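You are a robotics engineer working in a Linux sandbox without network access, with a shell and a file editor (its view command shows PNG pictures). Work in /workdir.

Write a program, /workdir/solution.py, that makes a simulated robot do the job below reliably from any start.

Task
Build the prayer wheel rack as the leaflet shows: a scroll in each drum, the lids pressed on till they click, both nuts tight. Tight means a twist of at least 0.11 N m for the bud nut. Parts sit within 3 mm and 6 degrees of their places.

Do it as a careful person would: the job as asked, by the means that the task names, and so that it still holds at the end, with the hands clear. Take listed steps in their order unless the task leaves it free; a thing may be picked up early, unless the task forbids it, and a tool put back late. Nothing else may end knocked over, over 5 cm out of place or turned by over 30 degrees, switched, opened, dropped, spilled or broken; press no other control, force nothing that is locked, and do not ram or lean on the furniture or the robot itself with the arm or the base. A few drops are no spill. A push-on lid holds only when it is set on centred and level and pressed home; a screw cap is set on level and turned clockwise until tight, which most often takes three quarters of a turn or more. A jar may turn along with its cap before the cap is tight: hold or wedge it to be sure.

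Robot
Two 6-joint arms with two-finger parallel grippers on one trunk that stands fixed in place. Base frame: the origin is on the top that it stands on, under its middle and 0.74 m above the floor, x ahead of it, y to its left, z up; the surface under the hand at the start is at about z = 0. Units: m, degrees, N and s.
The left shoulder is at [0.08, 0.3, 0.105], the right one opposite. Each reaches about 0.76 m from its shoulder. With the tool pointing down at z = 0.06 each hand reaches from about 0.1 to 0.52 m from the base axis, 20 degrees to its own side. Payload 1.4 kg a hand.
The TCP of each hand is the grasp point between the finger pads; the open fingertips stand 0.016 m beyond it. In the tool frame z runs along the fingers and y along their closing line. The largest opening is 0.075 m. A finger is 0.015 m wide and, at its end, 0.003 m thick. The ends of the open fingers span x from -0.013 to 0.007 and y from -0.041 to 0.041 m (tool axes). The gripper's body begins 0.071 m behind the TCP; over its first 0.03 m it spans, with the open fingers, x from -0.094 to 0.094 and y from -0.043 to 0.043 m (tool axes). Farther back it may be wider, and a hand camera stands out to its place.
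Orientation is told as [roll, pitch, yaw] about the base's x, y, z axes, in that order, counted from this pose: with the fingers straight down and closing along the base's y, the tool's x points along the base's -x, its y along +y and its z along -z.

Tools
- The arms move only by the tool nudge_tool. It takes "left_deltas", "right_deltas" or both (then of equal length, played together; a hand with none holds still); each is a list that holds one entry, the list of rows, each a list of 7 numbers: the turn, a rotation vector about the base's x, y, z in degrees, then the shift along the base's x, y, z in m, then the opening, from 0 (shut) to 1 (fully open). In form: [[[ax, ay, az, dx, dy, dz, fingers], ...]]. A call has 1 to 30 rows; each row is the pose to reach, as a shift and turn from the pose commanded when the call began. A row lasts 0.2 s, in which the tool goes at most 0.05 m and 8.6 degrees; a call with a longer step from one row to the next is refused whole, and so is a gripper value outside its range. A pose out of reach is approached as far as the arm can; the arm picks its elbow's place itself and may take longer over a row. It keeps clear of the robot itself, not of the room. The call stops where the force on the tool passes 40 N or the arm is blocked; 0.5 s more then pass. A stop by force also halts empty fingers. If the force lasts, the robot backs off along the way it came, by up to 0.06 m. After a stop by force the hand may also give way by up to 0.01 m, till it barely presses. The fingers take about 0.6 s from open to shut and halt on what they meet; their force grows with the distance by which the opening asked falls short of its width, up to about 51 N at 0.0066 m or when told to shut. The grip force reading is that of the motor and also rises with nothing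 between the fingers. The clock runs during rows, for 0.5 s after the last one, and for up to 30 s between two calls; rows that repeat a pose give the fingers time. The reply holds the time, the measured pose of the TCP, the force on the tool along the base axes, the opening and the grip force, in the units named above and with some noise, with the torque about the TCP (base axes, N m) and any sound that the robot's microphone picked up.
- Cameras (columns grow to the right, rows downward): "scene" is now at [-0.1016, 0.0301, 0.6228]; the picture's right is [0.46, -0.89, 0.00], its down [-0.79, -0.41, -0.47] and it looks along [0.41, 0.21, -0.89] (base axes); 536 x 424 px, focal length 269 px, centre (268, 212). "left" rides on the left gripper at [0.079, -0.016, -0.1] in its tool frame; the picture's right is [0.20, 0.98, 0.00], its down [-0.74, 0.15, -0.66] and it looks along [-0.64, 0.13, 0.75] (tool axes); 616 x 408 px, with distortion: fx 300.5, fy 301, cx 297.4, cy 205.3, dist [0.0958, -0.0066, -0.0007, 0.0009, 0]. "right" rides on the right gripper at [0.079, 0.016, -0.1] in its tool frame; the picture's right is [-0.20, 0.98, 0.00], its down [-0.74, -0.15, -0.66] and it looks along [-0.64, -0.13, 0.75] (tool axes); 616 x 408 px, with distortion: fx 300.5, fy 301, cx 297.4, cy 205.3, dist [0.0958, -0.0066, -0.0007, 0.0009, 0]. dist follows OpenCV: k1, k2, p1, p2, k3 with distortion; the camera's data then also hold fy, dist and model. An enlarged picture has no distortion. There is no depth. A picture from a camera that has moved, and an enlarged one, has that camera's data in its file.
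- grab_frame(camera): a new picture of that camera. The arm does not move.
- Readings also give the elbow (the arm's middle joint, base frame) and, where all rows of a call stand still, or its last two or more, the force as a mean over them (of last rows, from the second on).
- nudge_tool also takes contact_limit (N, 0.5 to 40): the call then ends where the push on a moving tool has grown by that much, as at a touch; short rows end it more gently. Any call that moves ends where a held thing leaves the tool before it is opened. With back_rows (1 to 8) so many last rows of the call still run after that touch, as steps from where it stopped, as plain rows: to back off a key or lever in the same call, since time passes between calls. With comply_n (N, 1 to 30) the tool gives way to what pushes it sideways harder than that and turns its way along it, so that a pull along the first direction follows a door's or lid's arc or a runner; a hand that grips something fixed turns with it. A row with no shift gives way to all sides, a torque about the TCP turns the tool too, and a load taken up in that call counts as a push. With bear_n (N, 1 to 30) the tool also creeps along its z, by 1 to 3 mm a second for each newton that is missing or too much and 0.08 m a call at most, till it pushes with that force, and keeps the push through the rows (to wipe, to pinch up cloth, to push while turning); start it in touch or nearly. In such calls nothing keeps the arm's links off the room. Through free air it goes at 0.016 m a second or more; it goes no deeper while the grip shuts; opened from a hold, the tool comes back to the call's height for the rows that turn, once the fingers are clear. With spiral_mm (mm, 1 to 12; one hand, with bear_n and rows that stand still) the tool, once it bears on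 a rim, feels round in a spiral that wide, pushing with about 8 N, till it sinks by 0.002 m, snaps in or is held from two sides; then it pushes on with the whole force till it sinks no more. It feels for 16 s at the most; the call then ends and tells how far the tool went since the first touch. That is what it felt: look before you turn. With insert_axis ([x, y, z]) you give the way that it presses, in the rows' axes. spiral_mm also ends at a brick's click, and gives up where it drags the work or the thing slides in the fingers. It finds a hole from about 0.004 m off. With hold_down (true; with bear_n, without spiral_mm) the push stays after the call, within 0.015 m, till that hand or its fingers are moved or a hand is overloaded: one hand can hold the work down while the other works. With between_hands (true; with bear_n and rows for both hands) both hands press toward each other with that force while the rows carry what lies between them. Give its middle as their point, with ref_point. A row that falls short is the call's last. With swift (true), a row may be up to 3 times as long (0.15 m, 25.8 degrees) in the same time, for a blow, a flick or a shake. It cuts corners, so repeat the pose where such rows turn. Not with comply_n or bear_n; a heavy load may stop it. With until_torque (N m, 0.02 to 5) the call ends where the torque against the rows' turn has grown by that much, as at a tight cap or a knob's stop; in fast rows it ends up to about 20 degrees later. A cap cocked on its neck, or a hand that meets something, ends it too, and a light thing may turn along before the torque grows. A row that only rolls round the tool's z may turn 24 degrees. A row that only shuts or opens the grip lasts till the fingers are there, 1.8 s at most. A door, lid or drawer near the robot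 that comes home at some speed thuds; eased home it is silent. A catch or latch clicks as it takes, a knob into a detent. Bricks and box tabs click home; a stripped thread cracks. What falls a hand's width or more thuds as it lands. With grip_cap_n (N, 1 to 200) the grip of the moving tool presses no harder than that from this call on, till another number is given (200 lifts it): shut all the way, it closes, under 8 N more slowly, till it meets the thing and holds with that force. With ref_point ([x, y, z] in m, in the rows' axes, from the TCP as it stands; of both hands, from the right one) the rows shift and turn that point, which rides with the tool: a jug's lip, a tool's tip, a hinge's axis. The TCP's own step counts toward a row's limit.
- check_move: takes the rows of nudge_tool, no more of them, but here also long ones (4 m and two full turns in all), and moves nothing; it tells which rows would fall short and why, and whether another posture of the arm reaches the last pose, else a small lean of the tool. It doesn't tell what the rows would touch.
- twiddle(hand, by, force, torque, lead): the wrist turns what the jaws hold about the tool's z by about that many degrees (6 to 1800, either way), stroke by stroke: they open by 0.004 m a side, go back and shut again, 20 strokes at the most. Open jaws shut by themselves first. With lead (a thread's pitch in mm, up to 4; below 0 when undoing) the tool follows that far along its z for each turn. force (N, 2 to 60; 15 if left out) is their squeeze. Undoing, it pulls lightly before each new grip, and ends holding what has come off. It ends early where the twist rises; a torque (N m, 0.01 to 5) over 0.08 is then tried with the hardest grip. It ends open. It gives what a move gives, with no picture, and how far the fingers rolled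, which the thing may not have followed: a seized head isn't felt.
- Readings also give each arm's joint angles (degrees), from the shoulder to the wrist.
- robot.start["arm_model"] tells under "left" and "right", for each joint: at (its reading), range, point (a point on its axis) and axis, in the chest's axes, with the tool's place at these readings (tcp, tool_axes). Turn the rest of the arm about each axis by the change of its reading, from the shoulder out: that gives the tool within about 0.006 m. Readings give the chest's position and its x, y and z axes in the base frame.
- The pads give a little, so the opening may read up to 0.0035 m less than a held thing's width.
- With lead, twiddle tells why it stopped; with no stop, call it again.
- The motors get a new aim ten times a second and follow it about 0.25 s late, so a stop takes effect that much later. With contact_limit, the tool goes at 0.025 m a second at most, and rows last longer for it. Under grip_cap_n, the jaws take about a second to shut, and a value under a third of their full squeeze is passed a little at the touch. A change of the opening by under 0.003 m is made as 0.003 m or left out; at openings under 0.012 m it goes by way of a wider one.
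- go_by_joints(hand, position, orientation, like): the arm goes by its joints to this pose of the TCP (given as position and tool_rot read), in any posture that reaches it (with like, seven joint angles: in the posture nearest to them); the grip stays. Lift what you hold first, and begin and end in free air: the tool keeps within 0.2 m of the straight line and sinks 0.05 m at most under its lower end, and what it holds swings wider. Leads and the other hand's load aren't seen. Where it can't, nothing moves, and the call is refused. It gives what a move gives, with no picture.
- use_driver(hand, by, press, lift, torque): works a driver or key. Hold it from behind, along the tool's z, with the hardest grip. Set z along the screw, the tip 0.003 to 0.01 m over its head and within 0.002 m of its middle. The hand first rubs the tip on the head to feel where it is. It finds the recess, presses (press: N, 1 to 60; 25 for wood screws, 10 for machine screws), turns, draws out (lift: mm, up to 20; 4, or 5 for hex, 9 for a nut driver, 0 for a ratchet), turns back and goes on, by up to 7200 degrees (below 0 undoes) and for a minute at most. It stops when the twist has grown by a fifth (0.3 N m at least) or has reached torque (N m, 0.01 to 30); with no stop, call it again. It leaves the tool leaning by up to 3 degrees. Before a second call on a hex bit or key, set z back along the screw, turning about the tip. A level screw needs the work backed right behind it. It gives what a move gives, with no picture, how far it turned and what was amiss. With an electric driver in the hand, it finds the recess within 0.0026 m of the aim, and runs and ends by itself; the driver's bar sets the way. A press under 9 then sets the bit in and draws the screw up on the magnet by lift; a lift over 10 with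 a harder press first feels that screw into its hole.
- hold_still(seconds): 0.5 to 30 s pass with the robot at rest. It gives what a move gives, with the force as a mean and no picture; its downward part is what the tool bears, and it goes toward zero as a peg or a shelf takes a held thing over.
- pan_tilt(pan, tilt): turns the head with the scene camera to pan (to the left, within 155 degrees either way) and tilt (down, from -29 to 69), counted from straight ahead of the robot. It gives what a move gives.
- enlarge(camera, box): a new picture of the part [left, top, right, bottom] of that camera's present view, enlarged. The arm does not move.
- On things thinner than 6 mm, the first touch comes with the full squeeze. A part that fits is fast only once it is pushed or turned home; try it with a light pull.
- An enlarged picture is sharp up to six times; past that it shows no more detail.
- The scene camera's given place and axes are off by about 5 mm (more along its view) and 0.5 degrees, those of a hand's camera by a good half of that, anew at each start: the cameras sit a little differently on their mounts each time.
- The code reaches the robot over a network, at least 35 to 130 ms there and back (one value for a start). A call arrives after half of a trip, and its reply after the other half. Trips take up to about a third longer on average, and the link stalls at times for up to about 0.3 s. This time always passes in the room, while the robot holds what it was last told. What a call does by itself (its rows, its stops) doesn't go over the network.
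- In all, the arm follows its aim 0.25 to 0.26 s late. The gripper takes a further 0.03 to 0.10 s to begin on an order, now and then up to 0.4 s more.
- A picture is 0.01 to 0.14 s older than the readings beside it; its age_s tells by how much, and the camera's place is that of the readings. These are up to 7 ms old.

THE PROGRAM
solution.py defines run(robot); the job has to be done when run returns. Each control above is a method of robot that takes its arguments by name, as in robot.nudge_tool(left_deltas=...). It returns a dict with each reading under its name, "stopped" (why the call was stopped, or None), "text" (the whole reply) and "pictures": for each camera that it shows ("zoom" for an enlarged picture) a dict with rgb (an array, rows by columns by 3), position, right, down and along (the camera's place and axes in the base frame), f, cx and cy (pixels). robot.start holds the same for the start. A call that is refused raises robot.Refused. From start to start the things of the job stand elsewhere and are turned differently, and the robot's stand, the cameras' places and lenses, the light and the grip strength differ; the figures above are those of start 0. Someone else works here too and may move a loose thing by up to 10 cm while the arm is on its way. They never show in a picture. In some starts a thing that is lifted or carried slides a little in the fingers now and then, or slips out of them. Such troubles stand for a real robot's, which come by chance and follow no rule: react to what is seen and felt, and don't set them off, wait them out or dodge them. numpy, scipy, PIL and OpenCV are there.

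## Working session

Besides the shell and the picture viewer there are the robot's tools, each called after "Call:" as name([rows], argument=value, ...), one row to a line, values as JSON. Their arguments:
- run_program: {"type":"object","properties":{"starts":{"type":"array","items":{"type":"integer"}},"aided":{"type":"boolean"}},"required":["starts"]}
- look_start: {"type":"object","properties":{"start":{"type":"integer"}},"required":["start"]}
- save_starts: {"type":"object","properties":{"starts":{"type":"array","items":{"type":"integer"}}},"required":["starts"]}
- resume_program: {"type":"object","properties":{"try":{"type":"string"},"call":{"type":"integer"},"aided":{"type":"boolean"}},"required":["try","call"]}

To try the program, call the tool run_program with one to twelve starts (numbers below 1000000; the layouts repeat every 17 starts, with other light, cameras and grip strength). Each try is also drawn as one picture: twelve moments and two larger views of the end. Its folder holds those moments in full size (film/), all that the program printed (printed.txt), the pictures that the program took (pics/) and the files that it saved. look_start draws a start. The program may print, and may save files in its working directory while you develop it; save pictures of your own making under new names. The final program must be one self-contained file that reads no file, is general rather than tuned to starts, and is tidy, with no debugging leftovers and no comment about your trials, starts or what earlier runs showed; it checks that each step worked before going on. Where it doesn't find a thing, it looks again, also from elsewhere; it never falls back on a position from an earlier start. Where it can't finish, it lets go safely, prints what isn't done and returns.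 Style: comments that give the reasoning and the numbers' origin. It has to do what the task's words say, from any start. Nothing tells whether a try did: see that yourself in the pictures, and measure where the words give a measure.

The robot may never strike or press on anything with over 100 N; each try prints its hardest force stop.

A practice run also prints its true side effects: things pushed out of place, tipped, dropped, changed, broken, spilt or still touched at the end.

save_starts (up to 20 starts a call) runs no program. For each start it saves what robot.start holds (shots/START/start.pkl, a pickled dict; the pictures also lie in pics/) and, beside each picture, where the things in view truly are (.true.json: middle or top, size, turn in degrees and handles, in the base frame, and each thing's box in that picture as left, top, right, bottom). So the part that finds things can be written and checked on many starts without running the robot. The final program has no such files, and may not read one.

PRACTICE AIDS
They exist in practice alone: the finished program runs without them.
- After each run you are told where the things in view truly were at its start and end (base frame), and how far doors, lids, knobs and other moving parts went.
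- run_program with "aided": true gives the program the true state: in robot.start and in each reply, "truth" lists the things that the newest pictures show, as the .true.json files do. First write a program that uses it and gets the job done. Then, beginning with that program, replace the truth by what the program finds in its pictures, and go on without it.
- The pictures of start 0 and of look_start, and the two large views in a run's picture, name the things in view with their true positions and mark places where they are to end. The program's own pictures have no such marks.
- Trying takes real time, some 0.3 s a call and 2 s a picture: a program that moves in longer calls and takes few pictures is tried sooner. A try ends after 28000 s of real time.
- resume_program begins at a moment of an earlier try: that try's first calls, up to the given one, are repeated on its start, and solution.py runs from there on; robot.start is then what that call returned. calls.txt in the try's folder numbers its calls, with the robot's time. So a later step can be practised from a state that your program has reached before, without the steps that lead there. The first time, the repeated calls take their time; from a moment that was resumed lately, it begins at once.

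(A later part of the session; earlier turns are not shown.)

Call:
run_program(starts=[1005,1006,1012,1013,1015,1018], aided=true)

```text
start 1005: the program ran to its end; ended at 1370 s after 1494 calls; force stops 0; side effects: none; picture: runs/047_start1005/film.png
truly, at the start (base frame, m): wheel stand middle [0.29, -0.23, 0.066], turned -90.0 degrees; bearing bush middle [0.08, -0.088, 0.005], turned 145.0 degrees; wheel drum middle [0.129, -0.163, 0.024], turned 11.0 degrees; paper scroll middle [0.398, -0.124, 0.019], turned 126.0 degrees; bearing bush middle [0.374, 0.187, 0.005], turned -33.0 degrees; wheel drum middle [0.242, -0.011, 0.024], turned 130.0 degrees; paper scroll middle [0.334, -0.604, 0.019], turned 180.0 degrees; bearing bush middle [0.412, -0.23, 0.005], turned 46.0 degrees; wheel drum middle [0.349, -0.507, 0.024], turned -57.0 degrees; paper scroll middle [0.317, -0.43, 0.019], turned -20.0 degrees; top rail middle [0.202, -0.236, 0.008], turned -85.0 degrees; drum lid middle [0.184, 0.106, 0.013], turned 73.0 degrees; drum lid middle [0.037, -0.56, 0.013], turned -60.0 degrees; drum lid middle [0.163, -0.574, 0.013], turned -35.0 degrees; bud nut middle [0.315, 0.106, 0.014], turned 118.0 degrees; leaflet middle [0.575, -0.248, 0.133], turned -98.0 degrees
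truly, at the end (base frame, m): wheel stand middle [0.29, -0.23, 0.066], turned -90.0 degrees; wheel drum middle [0.29, -0.306, 0.059], turned -50.0 degrees; wheel drum middle [0.29, -0.23, 0.059], turned 63.0 degrees; wheel drum middle [0.29, -0.154, 0.059], turned 44.0 degrees; top rail middle [0.29, -0.23, 0.114], turned -90.0 degrees; drum lid middle [0.29, -0.306, 0.09], turned -6.0 degrees; drum lid middle [0.29, -0.23, 0.09], turned 54.0 degrees; drum lid middle [0.29, -0.154, 0.09], turned 66.0 degrees; bud nut middle [0.29, -0.358, 0.135], turned 35.0 degrees; bud nut middle [0.29, -0.102, 0.135], turned -174.0 degrees
bush: the bush isn't seen where it was
drum: the right arm stopped: stopped in row 5 (right hand): the held thing left the tool; the commanded pose is now the measured one
scroll: the right arm stopped: stopped in row 6 (right hand): the held thing left the tool; the commanded pose is now the measured one
rail: the rail sticks above its seat
The rack is built.

start 1006: the program ran to its end; ended at 1278 s after 1349 calls; force stops 0; side effects: none; picture: runs/047_start1006/film.png
truly, at the start (base frame, m): wheel stand middle [0.297, -0.235, 0.066], turned -90.0 degrees; bearing bush middle [0.376, -0.192, 0.005], turned 137.0 degrees; wheel drum middle [0.355, -0.027, 0.024], turned -137.0 degrees; paper scroll middle [0.342, 0.115, 0.019], turned -10.0 degrees; bearing bush middle [0.435, -0.002, 0.005], turned -71.0 degrees; wheel drum middle [0.469, -0.187, 0.024], turned 49.0 degrees; paper scroll middle [0.096, -0.165, 0.019], turned 37.0 degrees; bearing bush middle [0.171, -0.484, 0.005], turned -59.0 degrees; wheel drum middle [0.101, -0.489, 0.024], turned -111.0 degrees; paper scroll middle [0.409, -0.489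, 0.019], turned 164.0 degrees; top rail middle [0.207, -0.225, 0.008], turned -95.0 degrees; drum lid middle [0.171, 0.084, 0.013], turned 148.0 degrees; drum lid middle [0.357, -0.587, 0.013], turned -15.0 degrees; drum lid middle [0.252, -0.664, 0.013], turned -65.0 degrees; bud nut middle [0.057, -0.061, 0.014], turned 114.0 degrees; bud nut middle [0.15, -0.672, 0.014], turned 157.0 degrees
truly, at the end (base frame, m): wheel stand middle [0.297, -0.235, 0.066], turned -90.0 degrees; wheel drum middle [0.298, -0.235, 0.059], turned -154.0 degrees; paper scroll middle [0.299, -0.312, 0.057], turned -76.0 degrees; wheel drum middle [0.297, -0.159, 0.059], turned 125.0 degrees; paper scroll middle [0.298, -0.16, 0.057], turned 80.0 degrees; wheel drum middle [0.298, -0.311, 0.059], turned -71.0 degrees; paper scroll middle [0.298, -0.235, 0.057], turned -154.0 degrees; top rail middle [0.297, -0.235, 0.114], turned -90.0 degrees; drum lid middle [0.298, -0.311, 0.09], turned 70.0 degrees; drum lid middle [0.298, -0.235, 0.09], turned 53.0 degrees; drum lid middle [0.297, -0.159, 0.09], turned 24.0 degrees; bud nut middle [0.298, -0.363, 0.135], turned -49.0 degrees; bud nut middle [0.297, -0.107, 0.135], turned -102.0 degrees; lid middle [0.585, 0.31, 0.065], turned -90.0 degrees; beeswax tin middle [0.585, 0.31, 0.035], turned -90.0 degrees
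drum: no drum is to be found
The rack is built.

start 1012: the program ran to its end; ended at 510 s after 1098 calls; force stops 0; side effects: none; picture: runs/047_start1012/film.png
truly, at the start (base frame, m): wheel stand middle [0.324, 0.155, 0.066], turned -163.0 degrees; bearing bush middle [0.259, 0.327, 0.005], turned 81.0 degrees; bearing bush middle [-0.002, 0.458, 0.005], turned -173.0 degrees; wheel drum middle [0.452, 0.339, 0.024], turned -170.0 degrees; paper scroll middle [0.363, -0.201, 0.019], turned -70.0 degrees; bearing bush middle [0.206, -0.298, 0.005], turned -87.0 degrees; wheel drum middle [0.119, -0.141, 0.024], turned -134.0 degrees; top rail middle [0.12, 0.077, 0.008], turned 92.0 degrees; drum lid middle [0.157, 0.305, 0.013], turned 135.0 degrees; drum lid middle [0.297, -0.039, 0.013], turned -62.0 degrees; drum lid middle [0.392, -0.366, 0.013], turned -1.0 degrees; bud nut middle [0.295, 0.422, 0.014], turned -104.0 degrees; bud nut middle [0.264, -0.186, 0.014], turned 67.0 degrees; lid middle [0.635, -0.43, 0.104], turned -90.0 degrees; lid middle [0.545, -0.53, 0.104], turned -90.0 degrees; ochre jar middle [0.635, -0.43, 0.054], turned -90.0 degrees
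truly, at the end (base frame, m): wheel stand middle [0.324, 0.155, 0.066], turned -163.0 degrees; bearing bush middle [0.324, 0.155, 0.031], turned 38.0 degrees; bearing bush middle [-0.005, 0.38, 0.005], turned -176.0 degrees; paper scroll middle [0.363, -0.201, 0.019], turned -70.0 degrees; wheel drum middle [0.119, -0.141, 0.024], turned -134.0 degrees; top rail middle [0.12, 0.077, 0.008], turned 92.0 degrees; drum lid middle [0.297, -0.039, 0.013], turned -62.0 degrees; drum lid middle [0.392, -0.366, 0.013], turned -1.0 degrees; bud nut middle [0.264, -0.186, 0.014], turned 67.0 degrees; lid middle [0.545, -0.53, 0.104], turned -90.0 degrees; cinnabar jar middle [0.545, -0.53, 0.054], turned -90.0 degrees
bush: the bush isn't where the move was planned
bush: the bush isn't seen where it was
bush: no hand can look there
bush: no hand can look there
bush: no hand can look there
bush: no hand can look there
bush: no hand can look there
bush: no hand can look there
bush: no hand can look there
bush: no hand can look there
bush: no hand can look there
bush: no hand can look there
bush: no hand can look there
bush: no hand can look there
bush: no hand can look there
bush: no hand can look there
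bush: no hand can look there
bush: no hand can look there
bush: no hand can look there
bush: no hand can look there
bush: no hand can look there
bush: no hand can look there
bush: no hand can look there
bush: no hand can look there
bush: no hand can look there
Not done: 1 x bush, 3 x drum, 3 x scroll, 3 x lid, 1 x rail, 2 x nut

start 1013: the program ran to its end; ended at 1231 s after 1393 calls; force stops 0; side effects: none; picture: runs/047_start1013/film.png
truly, at the start (base frame, m): wheel stand middle [0.335, 0.07, 0.066], turned 89.0 degrees; wheel drum middle [0.231, 0.274, 0.024], turned -52.0 degrees; paper scroll middle [0.469, 0.323, 0.019], turned 96.0 degrees; paper scroll middle [0.243, -0.247, 0.019], turned 13.0 degrees; bearing bush middle [0.15, 0.031, 0.005], turned 96.0 degrees; wheel drum middle [0.223, -0.168, 0.024], turned 103.0 degrees; paper scroll middle [0.361, -0.256, 0.019], turned -159.0 degrees; top rail middle [0.228, 0.056, 0.008], turned -100.0 degrees; drum lid middle [0.314, 0.345, 0.013], turned 0.0 degrees; drum lid middle [0.371, -0.15, 0.013], turned -71.0 degrees; drum lid middle [0.304, -0.356, 0.013], turned -23.0 degrees; bud nut middle [0.115, 0.134, 0.014], turned 165.0 degrees; bud nut middle [0.154, -0.119, 0.014], turned 105.0 degrees; lid middle [0.635, -0.43, 0.104], turned -90.0 degrees; lid middle [0.545, -0.53, 0.104], turned -90.0 degrees; ochre jar middle [0.635, -0.43, 0.054], turned -90.0 degrees
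truly, at the end (base frame, m): wheel stand middle [0.335, 0.07, 0.066], turned 89.0 degrees; wheel drum middle [0.336, 0.147, 0.059], turned -59.0 degrees; wheel drum middle [0.335, 0.07, 0.059], turned -178.0 degrees; wheel drum middle [0.335, -0.006, 0.059], turned 109.0 degrees; top rail middle [0.336, 0.07, 0.114], turned -91.0 degrees; drum lid middle [0.336, 0.147, 0.09], turned -41.0 degrees; drum lid middle [0.335, -0.006, 0.09], turned -54.0 degrees; drum lid middle [0.335, 0.07, 0.09], turned 43.0 degrees; bud nut middle [0.334, -0.058, 0.135], turned 117.0 degrees; bud nut middle [0.337, 0.198, 0.135], turned 149.0 degrees; lid middle [0.545, -0.53, 0.104], turned -90.0 degrees; cinnabar jar middle [0.545, -0.53, 0.054], turned -90.0 degrees
The rack is built.

start 1015: the program ran to its end; ended at 1279 s after 1400 calls; force stops 0; side effects: none; picture: runs/047_start1015/film.png
truly, at the start (base frame, m): wheel stand middle [0.325, 0.311, 0.066], turned -74.0 degrees; wheel drum middle [0.13, 0.555, 0.024], turned 6.0 degrees; paper scroll middle [0.123, 0.468, 0.019], turned -66.0 degrees; wheel drum middle [0.27, 0.534, 0.024], turned 74.0 degrees; paper scroll middle [0.198, -0.131, 0.019], turned -99.0 degrees; bearing bush middle [0.141, 0.25, 0.005], turned -35.0 degrees; wheel drum middle [0.366, 0.06, 0.024], turned -76.0 degrees; paper scroll middle [0.288, -0.169, 0.019], turned -157.0 degrees; top rail middle [0.21, 0.279, 0.008], turned -89.0 degrees; drum lid middle [0.184, 0.752, 0.013], turned -90.0 degrees; drum lid middle [0.448, -0.001, 0.013], turned 168.0 degrees; drum lid middle [0.142, 0.05, 0.013], turned -156.0 degrees; bud nut middle [0.297, 0.63, 0.014], turned -2.0 degrees; bud nut middle [0.317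, -0.018, 0.014], turned 130.0 degrees; lid middle [0.545, -0.33, 0.104], turned -90.0 degrees; cinnabar jar middle [0.545, -0.33, 0.054], turned -90.0 degrees
truly, at the end (base frame, m): wheel stand middle [0.325, 0.312, 0.066], turned -74.0 degrees; wheel drum middle [0.325, 0.312, 0.059], turned -67.0 degrees; wheel drum middle [0.346, 0.239, 0.059], turned -36.0 degrees; wheel drum middle [0.304, 0.385, 0.059], turned 30.0 degrees; top rail middle [0.325, 0.312, 0.114], turned -74.0 degrees; drum lid middle [0.346, 0.239, 0.09], turned -177.0 degrees; drum lid middle [0.325, 0.312, 0.09], turned -158.0 degrees; drum lid middle [0.304, 0.385, 0.09], turned -86.0 degrees; bud nut middle [0.29, 0.435, 0.135], turned -42.0 degrees; bud nut middle [0.36, 0.188, 0.135], turned 145.0 degrees
scroll: the left arm stopped: stopped in row 7 (left hand): the held thing left the tool; the commanded pose is now the measured one
The rack is built.

start 1018: the program ran to its end; ended at 1138 s after 1265 calls; force stops 0; side effects: none; picture: runs/047_start1018/film.png
truly, at the start (base frame, m): wheel stand middle [0.386, -0.192, 0.066], turned -45.0 degrees; bearing bush middle [0.193, -0.055, 0.005], turned 122.0 degrees; wheel drum middle [0.121, 0.048, 0.024], turned -47.0 degrees; paper scroll middle [0.005, 0.161, 0.019], turned 179.0 degrees; bearing bush middle [0.323, 0.079, 0.005], turned 7.0 degrees; wheel drum middle [0.079, -0.059, 0.024], turned 157.0 degrees; paper scroll middle [0.355, -0.483, 0.019], turned -104.0 degrees; bearing bush middle [0.176, -0.128, 0.005], turned -146.0 degrees; wheel drum middle [0.659, -0.18, 0.024], turned -155.0 degrees; paper scroll middle [0.627, -0.549, 0.019], turned -25.0 degrees; top rail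 middle [0.28, -0.303, 0.008], turned -18.0 degrees; drum lid middle [0.242, -0.019, 0.013], turned -51.0 degrees; drum lid middle [0.403, -0.039, 0.013], turned 99.0 degrees; drum lid middle [0.536, -0.389, 0.013], turned 148.0 degrees; bud nut middle [0.313, 0.02, 0.014], turned -55.0 degrees; bud nut middle [0.567, -0.316, 0.014], turned -97.0 degrees
truly, at the end (base frame, m): wheel stand middle [0.386, -0.192, 0.066], turned -45.0 degrees; wheel drum middle [0.332, -0.139, 0.059], turned -152.0 degrees; wheel drum middle [0.44, -0.246, 0.059], turned 28.0 degrees; wheel drum middle [0.386, -0.192, 0.059], turned -164.0 degrees; top rail middle [0.386, -0.191, 0.114], turned -45.0 degrees; drum lid middle [0.386, -0.192, 0.09], turned -96.0 degrees; drum lid middle [0.44, -0.246, 0.09], turned 115.0 degrees; drum lid middle [0.332, -0.139, 0.09], turned -161.0 degrees; bud nut middle [0.477, -0.282, 0.135], turned -109.0 degrees; bud nut middle [0.295, -0.102, 0.135], turned -86.0 degrees; leaflet middle [0.539, 0.082, 0.133], turned -50.0 degrees
The rack is built.
```

```bash
cd /workdir && ./sg 047_start1012 100 330 "SETB|PLAN|choose|found|lost|travel|fit bush|explore|grip|TEXT|INSPECT|CHECK" | cut -c1-190 | head -70; cat src/a_geometry.py | sed -n 75,151p
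```

```text
 112 73.2 travel right try 0 rows 29 room 0.063 [0.04 0.07] [-60. -16.38 99.02 75.37 -0. 0. ]
 115 82.6 CHECKPOINT bush real 109
 115 82.6 choose bush 1 take 0.41 give 0.82
 115 82.6 PLAN bush [-0.002 0.457 -0. ] left grasp 5 facing 144 lean 0 cost 1.34 None
 115 82.6 travel left try 0 rows 10 room 0.037 [0.08 0.04] [108.11 -32.11 137.12 57.64 11.84 32.57]
 119 89.4 fit bush left OK share 0.79 n 81 maha 4.0 d [0.08 0.26 0.11 -7.74 0.74 2.48] sd [1.23 0.62 1.56] f 300 swell 0.08
 120 89.4 fit bush left OK share 0.83 n 81 maha 0.5 d [0.15 0.35 0.01 0.15 -0.1 0.27] sd [0.4793 0.2457 0.6068] f 1113 swell 0.03
 123 91.5 fit bush left BAD share 0.07 n 81 maha 0.2 d [0.01 -0.02 0.02 -0.43 -0.36 0.32] sd [1.11 0.63 0.95] f 300 swell 0.00
 123 91.5 fit bush left BAD share 0.06 n 81 maha 0.1 d [0.01 -0.03 0. -0.97 -0.19 -0.05] sd [1.52 0.8 1.27] f 300 swell 0.00
 123 91.5 fit bush left OK share 0.87 n 81 maha 3.8 d [0.06 0.07 -0.1 -1.94 -77.67 -0.15] sd [0.7748 0.2193 0.7083] f 300 swell 0.05
 124 91.5 fit bush left OK share 0.86 n 81 maha 4.7 d [-0.16 0.23 0.22 0.31 -0.56 0.54] sd [0.4038 0.1132 0.3683] f 674 swell 0.11
 124 91.5 SETBACK the bush isn't where the move was planned 
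 127 95.8 TEXT go_by_joints 
 127 95.8 travel left try 0 rows 9 room 0.044 [0.04 0.08] [60. -16.38 99.02 75.37 0. -0. ]
 167 111.3 CHECKPOINT bush real 152
 167 111.3 choose bush 1 take 0.30 give 0.82
 167 111.3 PLAN bush [0.2601 0.3263 -0. ] left grasp 5 facing 24 lean 0 cost 1.23 None
 167 111.3 travel left try 0 rows 10 room 0.030 [0.08 0.03] [5.39 -26.21 134.23 52.17 6.85 16. ]
 171 119.1 fit bush left OK share 0.80 n 81 maha 0.2 d [-0.09 0.07 0.01 -0.46 0.05 -1.07] sd [0.98 0.63 1.42] f 300 swell -0.11
 172 119.1 fit bush left OK share 0.83 n 81 maha 1.7 d [0.22 0.05 -0. 0.16 0.07 -0.5 ] sd [0.4229 0.2728 0.6042] f 1064 swell -0.06
 175 121.2 fit bush left OK share 0.83 n 81 maha 0.2 d [0.06 -0.01 0.01 -0.38 0.24 -0.48] sd [0.8299 0.5338 0.8013] f 300 swell -0.04
 176 121.2 fit bush left OK share 0.86 n 81 maha 3.4 d [0.18 0.03 -0.01 -0.23 0.06 -0.17] sd [0.4224 0.2725 0.4048] f 978 swell -0.01
 179 122.9 fit bush left OK share 0.85 n 81 maha 0.4 d [0.05 -0.02 0.06 0.07 0.63 0.05] sd [0.6312 0.404 0.5165] f 300 swell -0.07
 180 122.9 fit bush left OK share 0.87 n 81 maha 5.9 d [-0.02 0.14 0.03 -0.44 0.01 -0.11] sd [0.3931 0.252 0.3203] f 950 swell 0.04
 181 125.0 grip bush 0.0184
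 184 126.9 fit bush left OK share 0.86 n 47 maha 5.4 d [-0.1 0.23 -0. 1.6 0.02 2.37] sd [0.9322 0.2128 0.616 ] f 300 swell 0.01
 185 126.9 fit bush left OK share 0.89 n 46 maha 0.2 d [0.02 -0.22 0. -0.11 -0.06 0.05] sd [0.636 0.1382 0.411 ] f 944 swell 0.05
 185 126.9 put_on bush 0 facing 26 drop 0.008 cost 0.98
 185 126.9 travel left try 0 rows 11 room 0.023 [0.03 0.02] [-29.37 -3.29 99.91 63.07 0.06 -3.34]
 189 130.8 fit bush left OK share 0.90 n 47 maha 0.0 d [0.01 0.07 0. 0.06 0.02 -0.06] sd [0.6201 0.1653 0.4044] f 300 swell -0.02
 190 130.8 fit bush left OK share 0.91 n 46 maha 0.1 d [0.04 -0.04 -0. -0.07 -0.04 0.06] sd [0.512 0.1196 0.3308] f 949 swell 0.07
 193 133.1 fit bush left OK share 0.82 n 46 maha 0.1 d [-0.06 0.07 -0. 0.04 -0.03 -0.01] sd [0.5143 0.1602 0.3366] f 300 swell -0.03
 194 133.1 fit bush left OK share 0.90 n 46 maha 0.1 d [-0.01 -0.08 -0. -0.05 0.01 0.03] sd [0.4489 0.1124 0.2903] f 949 swell 0.08
 197 135.2 fit bush left OK share 0.82 n 46 maha 0.0 d [-0.04 0.06 -0. 0.02 -0.02 -0.02] sd [0.4581 0.1551 0.3012] f 300 swell -0.02
 198 135.2 fit bush left OK share 0.90 n 46 maha 0.1 d [-0. -0.08 0. -0.03 0.01 0.02] sd [0.4098 0.1076 0.2656] f 949 swell 0.08
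 198 135.2 ERR bush view 0.3 lat -0.2 up -0.0 dist 141 | z -0.2 true [323. 155. 127.]
 198 135.2 CHECKPOINT hover bush real 182
 201 138.3 fit bush left OK share 0.71 n 46 maha 0.5 d [0.03 -0.06 0. 0.12 -0.02 0.07] sd [0.424 0.1556 0.2811] f 300 swell 0.05
 202 138.3 fit bush left OK share 0.89 n 46 maha 0.6 d [0.08 -0.34 0. 0.03 -0. 0.03] sd [0.3832 0.1044 0.251 ] f 949 swell 0.17
 202 138.3 threaded bush 0 0 [0.28 -0.46 -0.29 -0.2 0.12 -8.29]
 202 138.3 ERR bush view -0.3 lat 0.1 up 0.2 dist 141 | z 0.4 true [324. 155. 114.]
 204 141.3 CHECKPOINT lowered bush real 189
 206 142.2 fit bush left OK share 0.84 n 71 maha 0.1 d [0.09 -0.07 0. 0.05 0.04 -0.17] sd [0.5446 0.1166 0.4201] f 300 swell -0.03
 207 142.2 fit bush left OK share 0.87 n 71 maha 0.3 d [-0.08 -0.1 0. -0.04 -0.08 0.06] sd [0.4064 0.0764 0.305 ] f 973 swell 0.04
 207 142.2 SEATED bush 0 True [-0.03 -0.01 25.9 ]
 207 142.2 ERR bush view 0.2 lat -0.0 up -0.4 dist 146 | z -0.4 true [324. 155. 31.]
 209 145.3 CHECKPOINT bush real 193
 209 145.3 choose bush 1 take 0.49 give 0.82
 209 145.3 PLAN bush [0.2072 -0.2992 -0. ] left grasp 7 facing -96 lean 0 cost 2.08 None
 209 145.3 travel left try 0 rows 23 room 0.028 [0.03 0.04] [-74.1 61.57 28.55 51.32 -13.49 -18.81]
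 213 152.2 fit bush left OK share 0.84 n 81 maha 1.9 d [-0.97 0.03 -0.1 -3.39 -2.68 9.34] sd [0.09 1.35 0.95] f 300 swell -0.03
 214 152.2 fit bush left OK share 0.86 n 81 maha 0.1 d [-0.12 0.1 0.02 0.01 0.07 0.09] sd [0.0476 0.5911 0.4137] f 900 swell 0.02
 217 154.3 fit bush left OK share 0.74 n 81 maha 1.7 d [-0.42 -0.01 -0.02 0.35 -1.51 2.96] sd [0.1 1.28 0.46] f 300 swell 0.02
 218 154.3 fit bush left OK share 0.80 n 81 maha 9.2 d [-0.01 0.05 0.04 -0.13 0.8 -0.21] sd [0.0524 0.6394 0.2306] f 944 swell 0.04
 221 156.3 fit bush left OK share 0.77 n 81 maha 0.7 d [-0.18 0. -0.02 -0.08 -0.54 0.71] sd [0.0919 0.7467 0.2931] f 300 swell -0.01
 222 156.3 fit bush left OK share 0.82 n 81 maha 0.1 d [-0.02 0.05 0.01 -0. -0.09 0. ] sd [0.0502 0.524 0.2031] f 921 swell -0.02
 225 157.9 fit bush left OK share 0.68 n 81 maha 2.6 d [0.12 0.13 -0.02 -0.78 0.41 -1.84] sd [0.0968 0.7957 0.2451] f 300 swell -0.13
 226 157.9 fit bush left OK share 0.73 n 81 maha 2.5 d [0.01 -0. -0.01 -0.1 -0.09 -0.27] sd [0.0529 0.5463 0.1671] f 922 swell -0.04
 229 160.1 fit bush left OK share 0.62 n 81 maha 0.5 d [-0.08 -0.02 0.04 0.31 -0.21 -0.16] sd [0.1043 0.6571 0.1872] f 300 swell -0.15
 229 160.1 fit bush left OK share 0.63 n 81 maha 0.5 d [-0.04 0.05 0.01 0.33 -0.94 -0.36] sd [0.11 1.42 0.39] f 300 swell -0.06
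 229 160.1 fit bush left OK share 0.62 n 81 maha 0.4 d [-0.03 0.05 0.42 0.33 -1.12 -0.41] sd [0.11 1.55 0.42] f 300 swell -0.04
 230 160.1 fit bush left OK share 0.69 n 81 maha 0.0 d [-0.02 -0.01 -0.01 -0.02 -0.09 -0.02] sd [0.0551 0.5018 0.1401] f 931 swell -0.02
 231 162.4 grip bush 0.0188
 234 164.5 fit bush left OK share 0.50 n 54 maha 0.2 d [-0.11 -0.45 -0. 0.17 0. -0.06] sd [1.09 0.25 0.32] f 300 swell -0.03
 234 164.5 fit bush left OK share 0.61 n 57 maha 2.6 d [0.42 -8.6 -0.03 -2.11 -0.42 1.87] sd [1.73 0.33 0.74] f 300 swell -0.14
 234 164.5 fit bush left OK share 0.62 n 56 maha 0.5 d [0.98 -8.82 -0.01 -2.45 -0.4 1.96] sd [1.92 0.36 0.86] f 300 swell -0.03
 235 164.5 fit bush left OK share 0.55 n 55 maha 0.1 d [0.09 0.02 -0. -0.34 -0.03 0.11] sd [0.7696 0.161 0.2149] f 936 swell 0.06
 235 164.5 put_on bush 76 facing 25 drop 0.008 cost 1.00
 235 164.5 travel left try 0 rows 30 room 0.023 [0.03 0.02] [-14.67 -6.69 108.11 41.77 -17.52 -24.28]
 239 170.9 fit bush left OK share 0.66 n 53 maha 1.0 d [-0.14 0.47 0. 0.13 0.03 0.05] sd [0.7458 0.1881 0.2098] f 300 swell -0.37
    A[3:, :3] = T[:3, :3].T @ np.cross(np.eye(3), T[:3, 3]).T
    return A @ cov @ A.T


def heading(v):
    return np.degrees(np.arctan2(v[..., 1], v[..., 0]))


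# ---------------------------------------------------------------------------------------------
# Arm kinematics. The lengths are those of robot.start["arm_model"]. Joints, in degrees: base,
# shoulder, elbow, wrist pitch, wrist yaw, roll, with the same signs for both arms.
# ---------------------------------------------------------------------------------------------

SIDE = {"left": 1, "right": -1}
SHOULDER, UPPER_ARM, FOREARM, ELBOW_BEND, WRIST = 0.02, 0.264, 0.25224, 13.76, 0.074
ROLL_TO_TCP = shift(0.044, 0, 0.1662)
DOWN = turn(1, 180)  # the tool at orientation [0, 0, 0]
LIMITS = np.array([[-148, -88, 14, -88, -88, -118], [148, 118, 175, 88, 88, 118]])


def base_of(hand):
    return np.array([0.06, 0.3 * SIDE[hand], 0.105])


def links(hand, q):
    """Poses of shoulder, elbow, wrist pitch, wrist yaw and TCP; q may be an array of postures."""
    q = np.asarray(q, float).T
    shoulder = shift(*base_of(hand)) @ turn(2, q[0]) @ shift(x=SHOULDER) @ turn(1, q[1])
    elbow = shoulder @ shift(z=UPPER_ARM) @ turn(1, q[2] - ELBOW_BEND)
    pitch = elbow @ shift(z=FOREARM) @ turn(1, q[3] + ELBOW_BEND - 180)
    yaw = pitch @ shift(z=-WRIST) @ turn(0, q[4])
    return shoulder, elbow, pitch, yaw, yaw @ turn(2, q[5]) @ DOWN @ ROLL_TO_TCP


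def forward(hand, q):
    return links(hand, q)[-1]


def jacobian(hand, q):
    """The TCP's turn and shift (base axes) per radian of each joint; q may be an array of postures."""
    shoulder, elbow, pitch, yaw, tool = links(hand, q)
    joints = ((shift(*base_of(hand)) + 0 * tool, 2), (shoulder, 1), (elbow, 1), (pitch, 1), (yaw, 0), (yaw, 2))
    return np.stack([np.concatenate([T[..., :3, k], np.cross(T[..., :3, k], (tool - T)[..., :3, 3])], -1)
                     for T, k in joints], -1)


def inverse(hand, T):
    """The posture (elbow up) for a TCP pose or an array of them; NaN where out of reach."""
    T = T @ inv(ROLL_TO_TCP) @ DOWN
    c = T[..., :3, 3] - base_of(hand)
    base = heading(c)
    M = turn(2, -base) @ T
    pitch = np.arctan2(M[..., 0, 2], M[..., 2, 2])
    r = np.hypot(c[..., 0], c[..., 1]) + WRIST * np.sin(pitch) - SHOULDER
    z = c[..., 2] + WRIST * np.cos(pitch)
    cosine = (r * r + z * z - UPPER_ARM ** 2 - FOREARM ** 2) / (2 * UPPER_ARM * FOREARM)
    bend = np.arccos(np.where(np.abs(cosine) <= 1, cosine, np.nan))
    lift = np.arctan2(r, z) - np.arctan2(FOREARM * np.sin(bend), UPPER_ARM + FOREARM * np.cos(bend))
    lift, elbow = np.degrees(lift), np.degrees(bend) + ELBOW_BEND
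    return np.stack([base, lift, elbow, np.degrees(pitch) + 180 - lift - elbow,
                     np.degrees(np.arcsin(np.clip(-M[..., 1, 2], -1, 1))),
                     np.degrees(np.arctan2(M[..., 1, 0], M[..., 1, 1]))], -1)


def room_in_joints(q):
    """Degrees left to the nearest joint limit; below 0 for a posture that can't be taken."""
    return np.nan_to_num(np.minimum(q - LIMITS[0], LIMITS[1] - q).min(-1), nan=-99)


def spare_reach(q):
    """How much farther the arm would reach with its elbow straight."""
    return (UPPER_ARM + FOREARM) * (1 - np.cos(np.radians(q[..., 2] - ELBOW_BEND) / 2))


def pointing(yaw, tilt):
    """Tool orientation with a level closing line, the fingers tilted from plumb toward yaw."""
    return turn(2, yaw) @ turn(1, -np.asarray(tilt)) @ DOWN
```

View /workdir/runs/047_start1012/film.png

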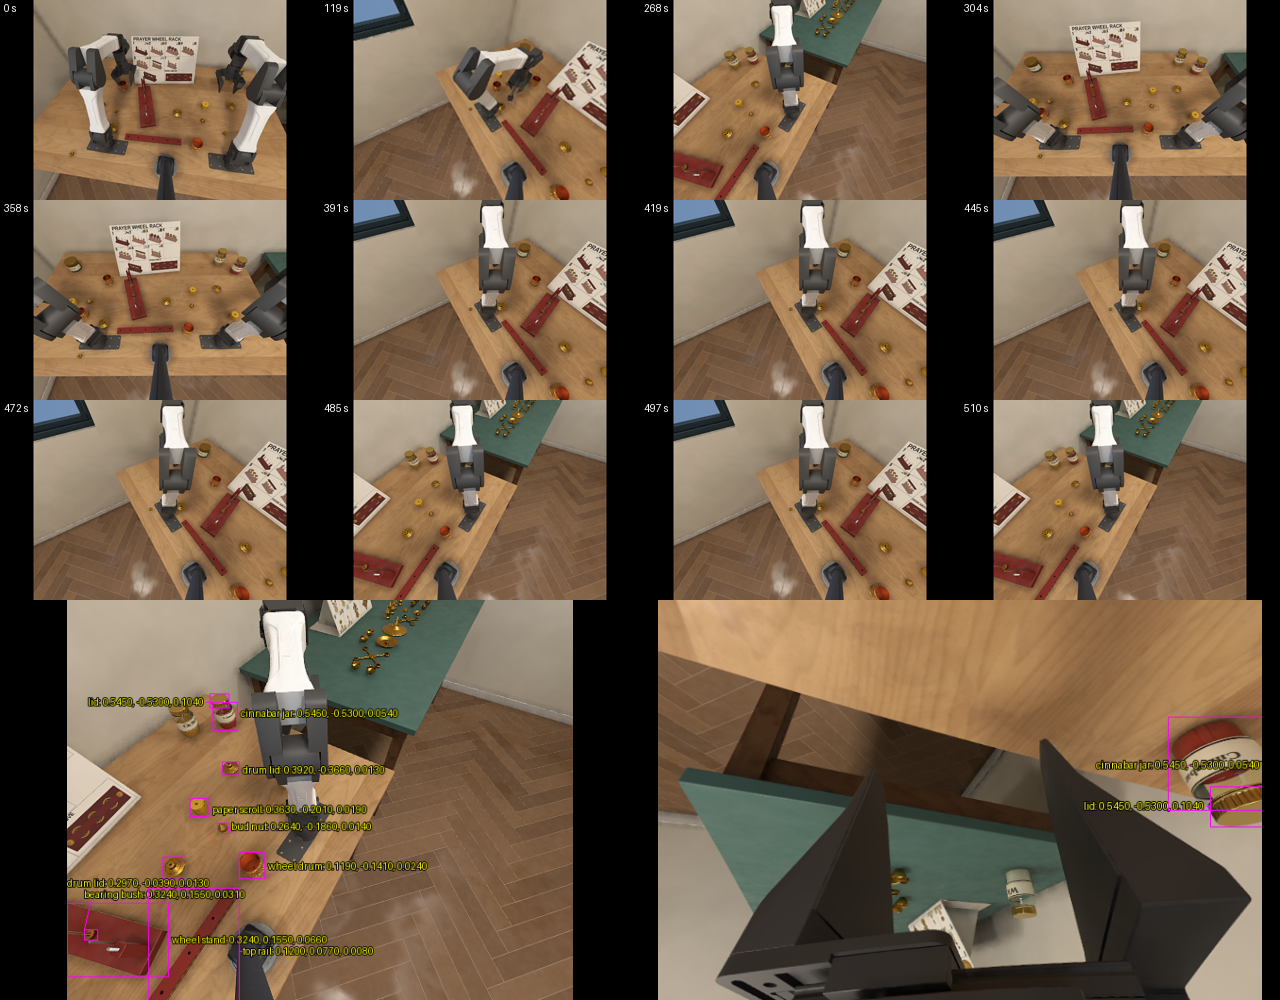

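```bash
cd /workdir && ./sg 047_start1012 255 400 "SETB|PLAN|choose|found|lost|travel|fit bush|explore|grip|TEXT|INSPECT|CHECKPOINT bush|follow|align" | cut -c1-190 | head -40; ls runs/047_start1012/fits | grep jpg | awk '$1>"0255" && $1<"0330"' | tr '\n' ' '; ls runs/047_start1012/ck | tr '\n' ' '
```

```text
 256 183.2 fit bush left OK share 0.67 n 71 maha 0.3 d [0.07 -0.17 0. 0.08 0.19 0.02] sd [0.5827 0.123 0.2081] f 300 swell -0.07
 257 183.2 fit bush left OK share 0.67 n 71 maha 0.2 d [0.1 -0.06 0.01 0.17 -0. -0.04] sd [0.4673 0.0835 0.159 ] f 921 swell -0.06
 257 183.2 SEATED bush 76 True [76.19 -0.01 26.03]
 257 183.2 ERR bush view 0.1 lat -0.1 up -0.5 dist 142 | z -0.5 true [397. 177. 31.]
 259 186.5 follow left miss [0.1 -0.21 0.14 -0.11 -0.1 -0.1 ] mm [-0.138 0.4418 0.6457] way [0. -1. -1. 1. 0. 0.] 
 259 186.5 CHECKPOINT bush real 246
 259 186.5 choose bush 0 take 2.03 give 1.32
 259 186.5 PLAN bush [-0.0033 0.3791 0. ] left grasp 3 facing 174 lean 0 cost 4.01 None
 259 186.5 travel left try 0 rows 32 room 0.016 [0.03 0.02] [140.25 -21.87 132.63 68.59 0.44 32.27]
 264 196.8 follow left miss [-0.05 -0.03 -0.63 0.31 0.36 0.43] mm [-1.81 0.67 2.48] way [1. -1. 1. -1. 1. 1.] 
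 265 196.8 fit bush left BAD share 0.34 n 81 maha 1.6 d [-0.04 0.06 -0.27 -2.5 -2.06 1.32] sd [0.65 0.4 1.83] f 300 swell 0.18
 265 196.8 fit bush left BAD share 0.34 n 81 maha 0.7 d [0.03 -0.03 -0.31 -2.61 -2.13 0.99] sd [0.66 0.41 1.87] f 300 swell 0.19
 265 196.8 fit bush left BAD share 0.34 n 81 maha 0.2 d [0.07 -0.1 -0.71 -2.7 -2.18 0.73] sd [0.67 0.42 1.89] f 300 swell 0.19
 265 196.8 lost bush [-0.0033 0.3791 0.0045]
 265 196.8 SETBACK the bush isn't seen where it was 
 267 199.9 follow left miss [-0.26 -0.27 -0.1 0.43 0.05 0.41] mm [1.97 -0.5 0.88] way [1. -1. 1. -1. -1. -1.] 
 268 200.7 TEXT go_by_joints 
 268 200.7 travel left try 0 rows 14 room 0.037 [0.04 0.08] [60. -16.38 99.02 75.37 0. -0. ]
 271 205.3 follow left miss [0.3 -0.32 0.28 0.33 0.1 0.1 ] mm [-2.57 -1.64 -0.53] way [-1. 1. -1. -1. 1. -1.] 
 275 205.3 fit bush scene OK share 0.82 n 81 maha 0.0 d [0.02 0.03 -0. 0.03 0.02 -0.21] sd [0.45 1.17 2.31] f 1548 swell -0.03
 275 205.3 found bush [-0.0036 0.3789 0.0045] tilt 0 heading 0
 311 214.7 CHECKPOINT bush real 289
 311 214.7 SETBACK no hand can look there 
 348 231.8 CHECKPOINT bush real 318
 348 231.8 SETBACK no hand can look there 
 382 241.7 CHECKPOINT bush real 346
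 382 241.7 SETBACK no hand can look there 
0256.jpg 0257.jpg 0265.jpg 0273.jpg 0275.jpg 0283.jpg 1027.pkl.gz 1061.pkl.gz 1098.pkl.gz 115.pkl.gz 167.pkl.gz 198.pkl.gz 204.pkl.gz 209.pkl.gz 248.pkl.gz 254.pkl.gz 259.pkl.gz 311.pkl.gz 348.pkl.gz 382.pkl.gz 421.pkl.gz 455.pkl.gz 487.pkl.gz 522.pkl.gz 557.pkl.gz 592.pkl.gz 630.pkl.gz 670.pkl.gz 708.pkl.gz 742.pkl.gz 774.pkl.gz 810.pkl.gz 846.pkl.gz 880.pkl.gz 918.pkl.gz 955.pkl.gz 992.pkl.gz 
```

View /workdir/runs/047_start1012/fits/0265.jpg

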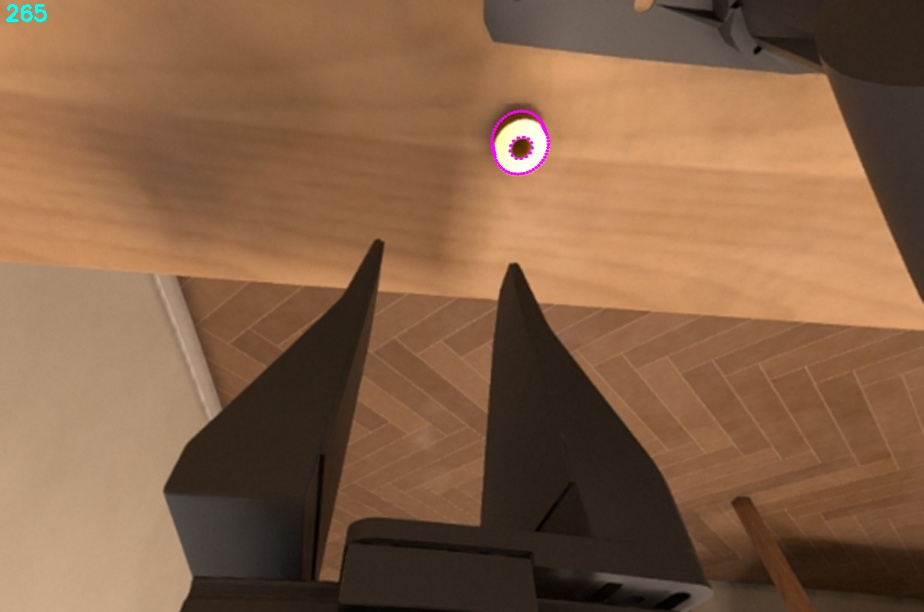

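```bash
cd /workdir && sed -n '1,400p' src/b_vision.py | awk '/^class View/,/^class Turned/' | head -95; awk '/^def in_pixels/,0' src/b_vision.py
```

```text
class View:
    """A picture with its lens, and maps (0 to 1) of where it shows which material."""

    def __init__(self, picture, cast=(0, 0)):
        self.picture = picture  #DEV
        self.rgb = cv2.GaussianBlur(picture["rgb"].astype(np.float32), (0, 0), 0.6)
        self.size = np.array(self.rgb.shape[1::-1])
        self.f = np.array([picture["f"], picture.get("fy", picture["f"])])
        self.centre = np.array([picture["cx"], picture["cy"]]) - 0.5  # as an index, not a corner
        self.dist = np.array(picture.get("dist", np.zeros(5)), float)
        self.told = shift(*picture["position"])
        axes = np.array([picture["right"], picture["down"], picture["along"]]).T
        self.told[:3, :3] = Rotation.from_matrix(axes).as_matrix()
        # Ratios of the channels don't depend on the brightness. With u = log R/G, v = log G/B, less
        # the camera's cast, the table is at WOOD, grey and white are near (0.05, 0.05), brass and
        # paper at v > 0.9, copper at u > 0.6 or, with a sheen, near u = v + 0.1, and lacquer at u > v + 0.2.
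        self.hue = (-np.diff(np.log(self.rgb + 4)) - cast).astype(np.float32)
        u, v = self.hue[..., 0], self.hue[..., 1]
        gold = ramp(v, 0.55, 0.9)
        metal = np.maximum(gold, ramp(u, 0.4, 0.62) * ramp(v, 0.25, 0.45))
        self.warmth, self.robot = u + v, np.full_like(u, FAR)  # how near the robot's body is
        self.maps = {"gold": gold, "metal": metal,
                     "copper": np.maximum(metal, ramp(np.abs(u - v - 0.12), 0.18, 0.08) * ramp(u, 0.3, 0.42)),
                     "red": ramp(u - v, 0.03, 0.22) * ramp(u, 0.08, 0.18),
                     "black": ramp(self.rgb[..., 0], 110, 70) * ramp(u + v, 0.75, 0.5),
                     "wall": ramp(u + v, 0.42, 0.34) * ramp(u, -0.08, 0),
                     "wood": ((np.abs(u - 0.28) < 0.17) & (np.abs(v - 0.42) < 0.2)).astype(np.float32)}

    def project(self, P):
        """Pixels of points given in the camera's axes."""
        depth = np.maximum(P[..., 2], 1e-3)
        x, y = P[..., 0] / depth, P[..., 1] / depth
        k1, k2, p1, p2, _ = self.dist
        r2 = np.minimum(x * x + y * y, 4)
        k = 1 + r2 * (k1 + k2 * r2)
        return np.stack([x * k + 2 * p1 * x * y + p2 * (r2 + 2 * x * x),
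                         y * k + p1 * (r2 + 2 * y * y) + 2 * p2 * x * y], -1) * self.f + self.centre

    def on_level(self, camera, uv, z):
        """Where the ray of a pixel meets the level z, or None."""
        plain = np.reshape((uv - self.centre) / self.f, (1, 1, 2))
        ray = camera[:3, :3] @ np.r_[cv2.undistortPoints(plain, np.eye(3), self.dist).ravel(), 1]
        return camera[:3, 3] + ray * (z - camera[2, 3]) / ray[2] if ray[2] < -0.1 else None

    def inside(self, uv, margin=2):
        return ((uv > margin) & (uv < self.size - 1 - margin)).all(-1)

    def shows(self, uv, depth):
        return self.inside(uv) & (sample(self.robot, uv) > depth) & (depth > 0.02)


# Each shape gives its outline as seen from an eye (points, and the outward normals of the planes
# of sight through them), and tells which points it hides from that eye. Shapes are given in mm.

class Box:
    def __init__(self, centre, size, colour="red", bevel=0):
        self.centre, self.half = np.multiply(centre, MM), np.multiply(size, MM / 2)
        self.colour, self.bevel = colour, bevel * MM

    def outline(self, eye):
        e, core, P, N = eye - self.centre, self.half - self.bevel, [], []
        for k, a, b in itertools.product(range(3), (-1, 1), (-1, 1)):
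            i, j = (k + 1) % 3, (k + 2) % 3
            if (e[i] * a > self.half[i]) != (e[j] * b > self.half[j]):
                count = max(2, round(self.half[k] / (2.5 * MM)))
                Q = np.zeros((count, 3))
                Q[:, k] = ((np.arange(count) + 0.5) / count * 2 - 1) * (core[k] - MM)
                Q[:, i], Q[:, j] = a * core[i], b * core[j]
                n = unit(np.cross(np.eye(3)[k], Q - e))
                N.append(n * np.sign(n[:, i] * a + n[:, j] * b)[:, None])
                P.append(self.centre + Q + self.bevel * N[-1])
        return np.vstack(P + [np.zeros((0, 3))]), np.vstack(N + [np.zeros((0, 3))])

    def hides(self, eye, P, grow):
        d = eye - P + 1e-12
        a, b = (self.centre - self.half - grow - P) / d, (self.centre + self.half + grow - P) / d
        near, far = np.minimum(a, b).max(1), np.maximum(a, b).min(1)
        return (far > near) & (far > 0) & (near < 1)

    def distance(self, P):
        d = np.abs(P - self.centre) - self.half + self.bevel
        return norm(np.maximum(d, 0), axis=-1) + np.minimum(d.max(-1), 0) - self.bevel


class Turned:
def in_pixels(view, T, P, N):
    """Outline points in the picture: pixels, normals, pixels per step of the model, and if in view."""
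    points, normals, tiny = apply(T, P), N @ T[:3, :3].T, 1e-5
    uv = view.project(points)
    along = unit(view.project(points + tiny * np.cross(normals, unit(points))) - uv)
    n = np.c_[along[:, 1], -along[:, 0]]
    rate = ((view.project(points + tiny * normals) - uv) * n).sum(1)[:, None] / tiny
    return uv, n * np.sign(rate), np.c_[np.cross(P, N), N] * np.abs(rate), view.shows(uv, points[:, 2])


def search(view, shapes, T, cov, others=(), seed=0, rounds=6, count=400):
    """Coarse pose (model to camera): an annealed random search, within the covariance cov, for the
    outline that has the model's material on its inner side and not on its outer side."""
    rng, root, colour = np.random.default_rng(seed), np.linalg.cholesky(cov), shapes[0].colour
    X = np.zeros((1, 6))
    for level in range(rounds):
        best, width = T @ step(root @ X[0]), 0.5 ** level
        P, N, C = outline(shapes, best, others if level > 1 else ())
        pick = np.flatnonzero(C == colour)
        pick = pick[::max(1, len(pick) // 120)]
        uv, n, J, shown = in_pixels(view, best, P[pick], N[pick])
        if shown.sum() < 5:
            break
        doubt = np.sqrt(np.median(((J[shown] @ root) ** 2).sum(1))) * width
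        blur = max(1.0, min(0.3 * doubt, 0.2 * np.ptp(uv[shown], axis=0).min()))
        if doubt < 0.7:
            break
        image = cv2.GaussianBlur(view.maps[colour], (0, 0), 0.7 * blur)
        X = np.vstack([X, X[rng.integers(len(X), size=count)] + rng.normal(size=(count, 6)) * width])
        D = X @ root.T
        R = T[:3, :3] @ Rotation.from_rotvec(D[:, :3]).as_matrix()
        U = view.project(P[pick] @ R.transpose(0, 2, 1) + apply(T, D[:, 3:])[:, None])
        contrast = (sample(image, U - 1.3 * blur * n) - sample(image, U + 1.3 * blur * n)) * view.inside(U, 0)
        score = contrast.sum(1) / max(shown.sum(), 0.3 * len(pick)) - 0.004 * (X ** 2).sum(1)
        X = X[np.argsort(-score)[:count // (20 if level < rounds // 2 else 60)]]
    return T @ step(root @ X[0])


def edges(view, uv, n, C, reach):
    """The four likeliest edges along each normal: their offsets in pixels and their weights."""
    d = np.arange(-reach - 3, reach + 3.01, 0.5)
    line, across = uv[:, None] + d[:, None] * n[:, None], np.c_[-n[:, 1], n[:, 0]][:, None]
    rgb = sum(sample(view.rgb, line + k * across) for k in (-1.2, 0, 1.2)) / 3
    change, light = norm(rgb[:, 8:-4] - rgb[:, 4:-8], axis=2), rgb.mean(2) + 25
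    inner, outer, fits = light[:, 2:-10], light[:, 10:-2], np.ones(change.shape)
    contrast, warmth = change / np.sqrt(inner * outer), sample(view.warmth, line)
    warmer = warmth[:, 2:-10] - warmth[:, 10:-2]
    for colour in set(C):
        k = C == colour
        if colour in view.maps:  # that material inside, and best another one outside
            m = sample(view.maps[colour], line[k])
            fits[k] = 0.25 * m[:, 1:-11] + 0.75 * np.clip(m[:, 1:-11] - m[:, 11:-1], -0.3, 1)
        if colour in ("gold", "copper"):  # where metal mirrors something pale, it is still the warmer side
            fits[k] = np.maximum(fits[k], 0.5 * ramp(warmer[k], 0.15, 0.45))
        if colour == "copper":  # the drum's print pales at its very edge, so copper close by will do
            fits[k] = np.maximum(fits[k], 0.4 * (1 - m[:, 11:-1]) * m.max(1).mean())
        if colour == "steel":  # greyer than what lies behind it
            fits[k] = ramp(warmer[k], 0.02, -0.12)
    weight = np.maximum(fits, 0) * contrast / (contrast + 0.12) * view.inside(line[:, 6:-6], 1)
    before, here, after = change[:, :-2], change[:, 1:-1], change[:, 2:]
    weight = weight[:, 1:-1] * ((here >= before) & (here > after))
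    offset = d[7:-7] + 0.25 * (before - after) / np.minimum(before - 2 * here + after, -1e-6)
    offset += (0.4 * (outer - inner) / (outer + inner))[:, 1:-1]  # blur lets the light side grow
    best = np.argsort(-weight, 1)[:, :4]
    return np.take_along_axis(offset, best, 1), np.take_along_axis(weight, best, 1)


def fit(view, shapes, T, prior, cov, others=()):
    """Fine pose from the edges near the outline at T, weighed against the pose prior (covariance
    cov). Returns the pose, its covariance, the share of the outline found and its point count."""
    # A seventh unknown lets blur and shading swell the whole outline by some 0.3 pixels, which
    # would otherwise pass for nearness. In close views the model's own error outweighs the pixel.
    W, reaches = np.pad(inv(cov), (0, 1)) + np.diag([0] * 6 + [0.3 ** -2]), [7, 4, 3]
    fuzz = np.clip(0.25 * MM * view.f[0] / norm(T[:3, 3]), 1, 2.5)
    for _ in range(9):
        reach = fuzz * reaches[0]
        P, N, C = outline(shapes, T, others)
        uv, n, J, shown = in_pixels(view, T, P, N)
        if shown.sum() < 8:
            return T, cov, 0.0, 0
        offset, weight = edges(view, uv[shown], n[shown], C[shown], reach)
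        J, x, off_prior = np.c_[J, C != "plain"][shown], np.zeros(7), np.r_[gap(prior, T), 0]
        for sigma in np.geomspace(0.45 * reach, 0.16 * reach, 6):
            w = weight * np.exp(-0.5 * ((offset - (J @ x)[:, None]) / sigma) ** 2)
            w /= w.sum(1, keepdims=True) + 0.08
            found = w.sum(1)
            # Neighbouring points err alike, so each counts as twice as noisy as it is.
            H = J.T @ (J * found[:, None]) / (2 * sigma) ** 2 + W
            x = np.linalg.solve(H, J.T @ (w * offset).sum(1) / (2 * sigma) ** 2 - W @ off_prior)
        T = T @ step(x[:6])
        if np.abs(J[:, :6] @ x[:6]).max() < 0.3 * reach:  # settled at this reach
            reaches.pop(0)
            if not reaches:
                break
    fit.last = dict(P=P[shown], M=N[shown], C=C[shown], J=J, w=found, swell=x[6], sigma=sigma, res=(w * offset).sum(1) / np.maximum(found, 1e-9) - J @ x)  #DEV
    # The rail's long edges fit as well when it is shifted lengthwise, so its ends and holes have to
    # be found too. Mere grain passes for up to half of these small edges, hence the deduction.
    share, across = found.mean(), N[shown, 0] ** 2
    if shapes is SHAPES["rail"] and across.sum() > 1:
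        share = min(share, found @ across / across.sum() - 0.1)
    return T, inv(H)[:6, :6], share, len(found)
```

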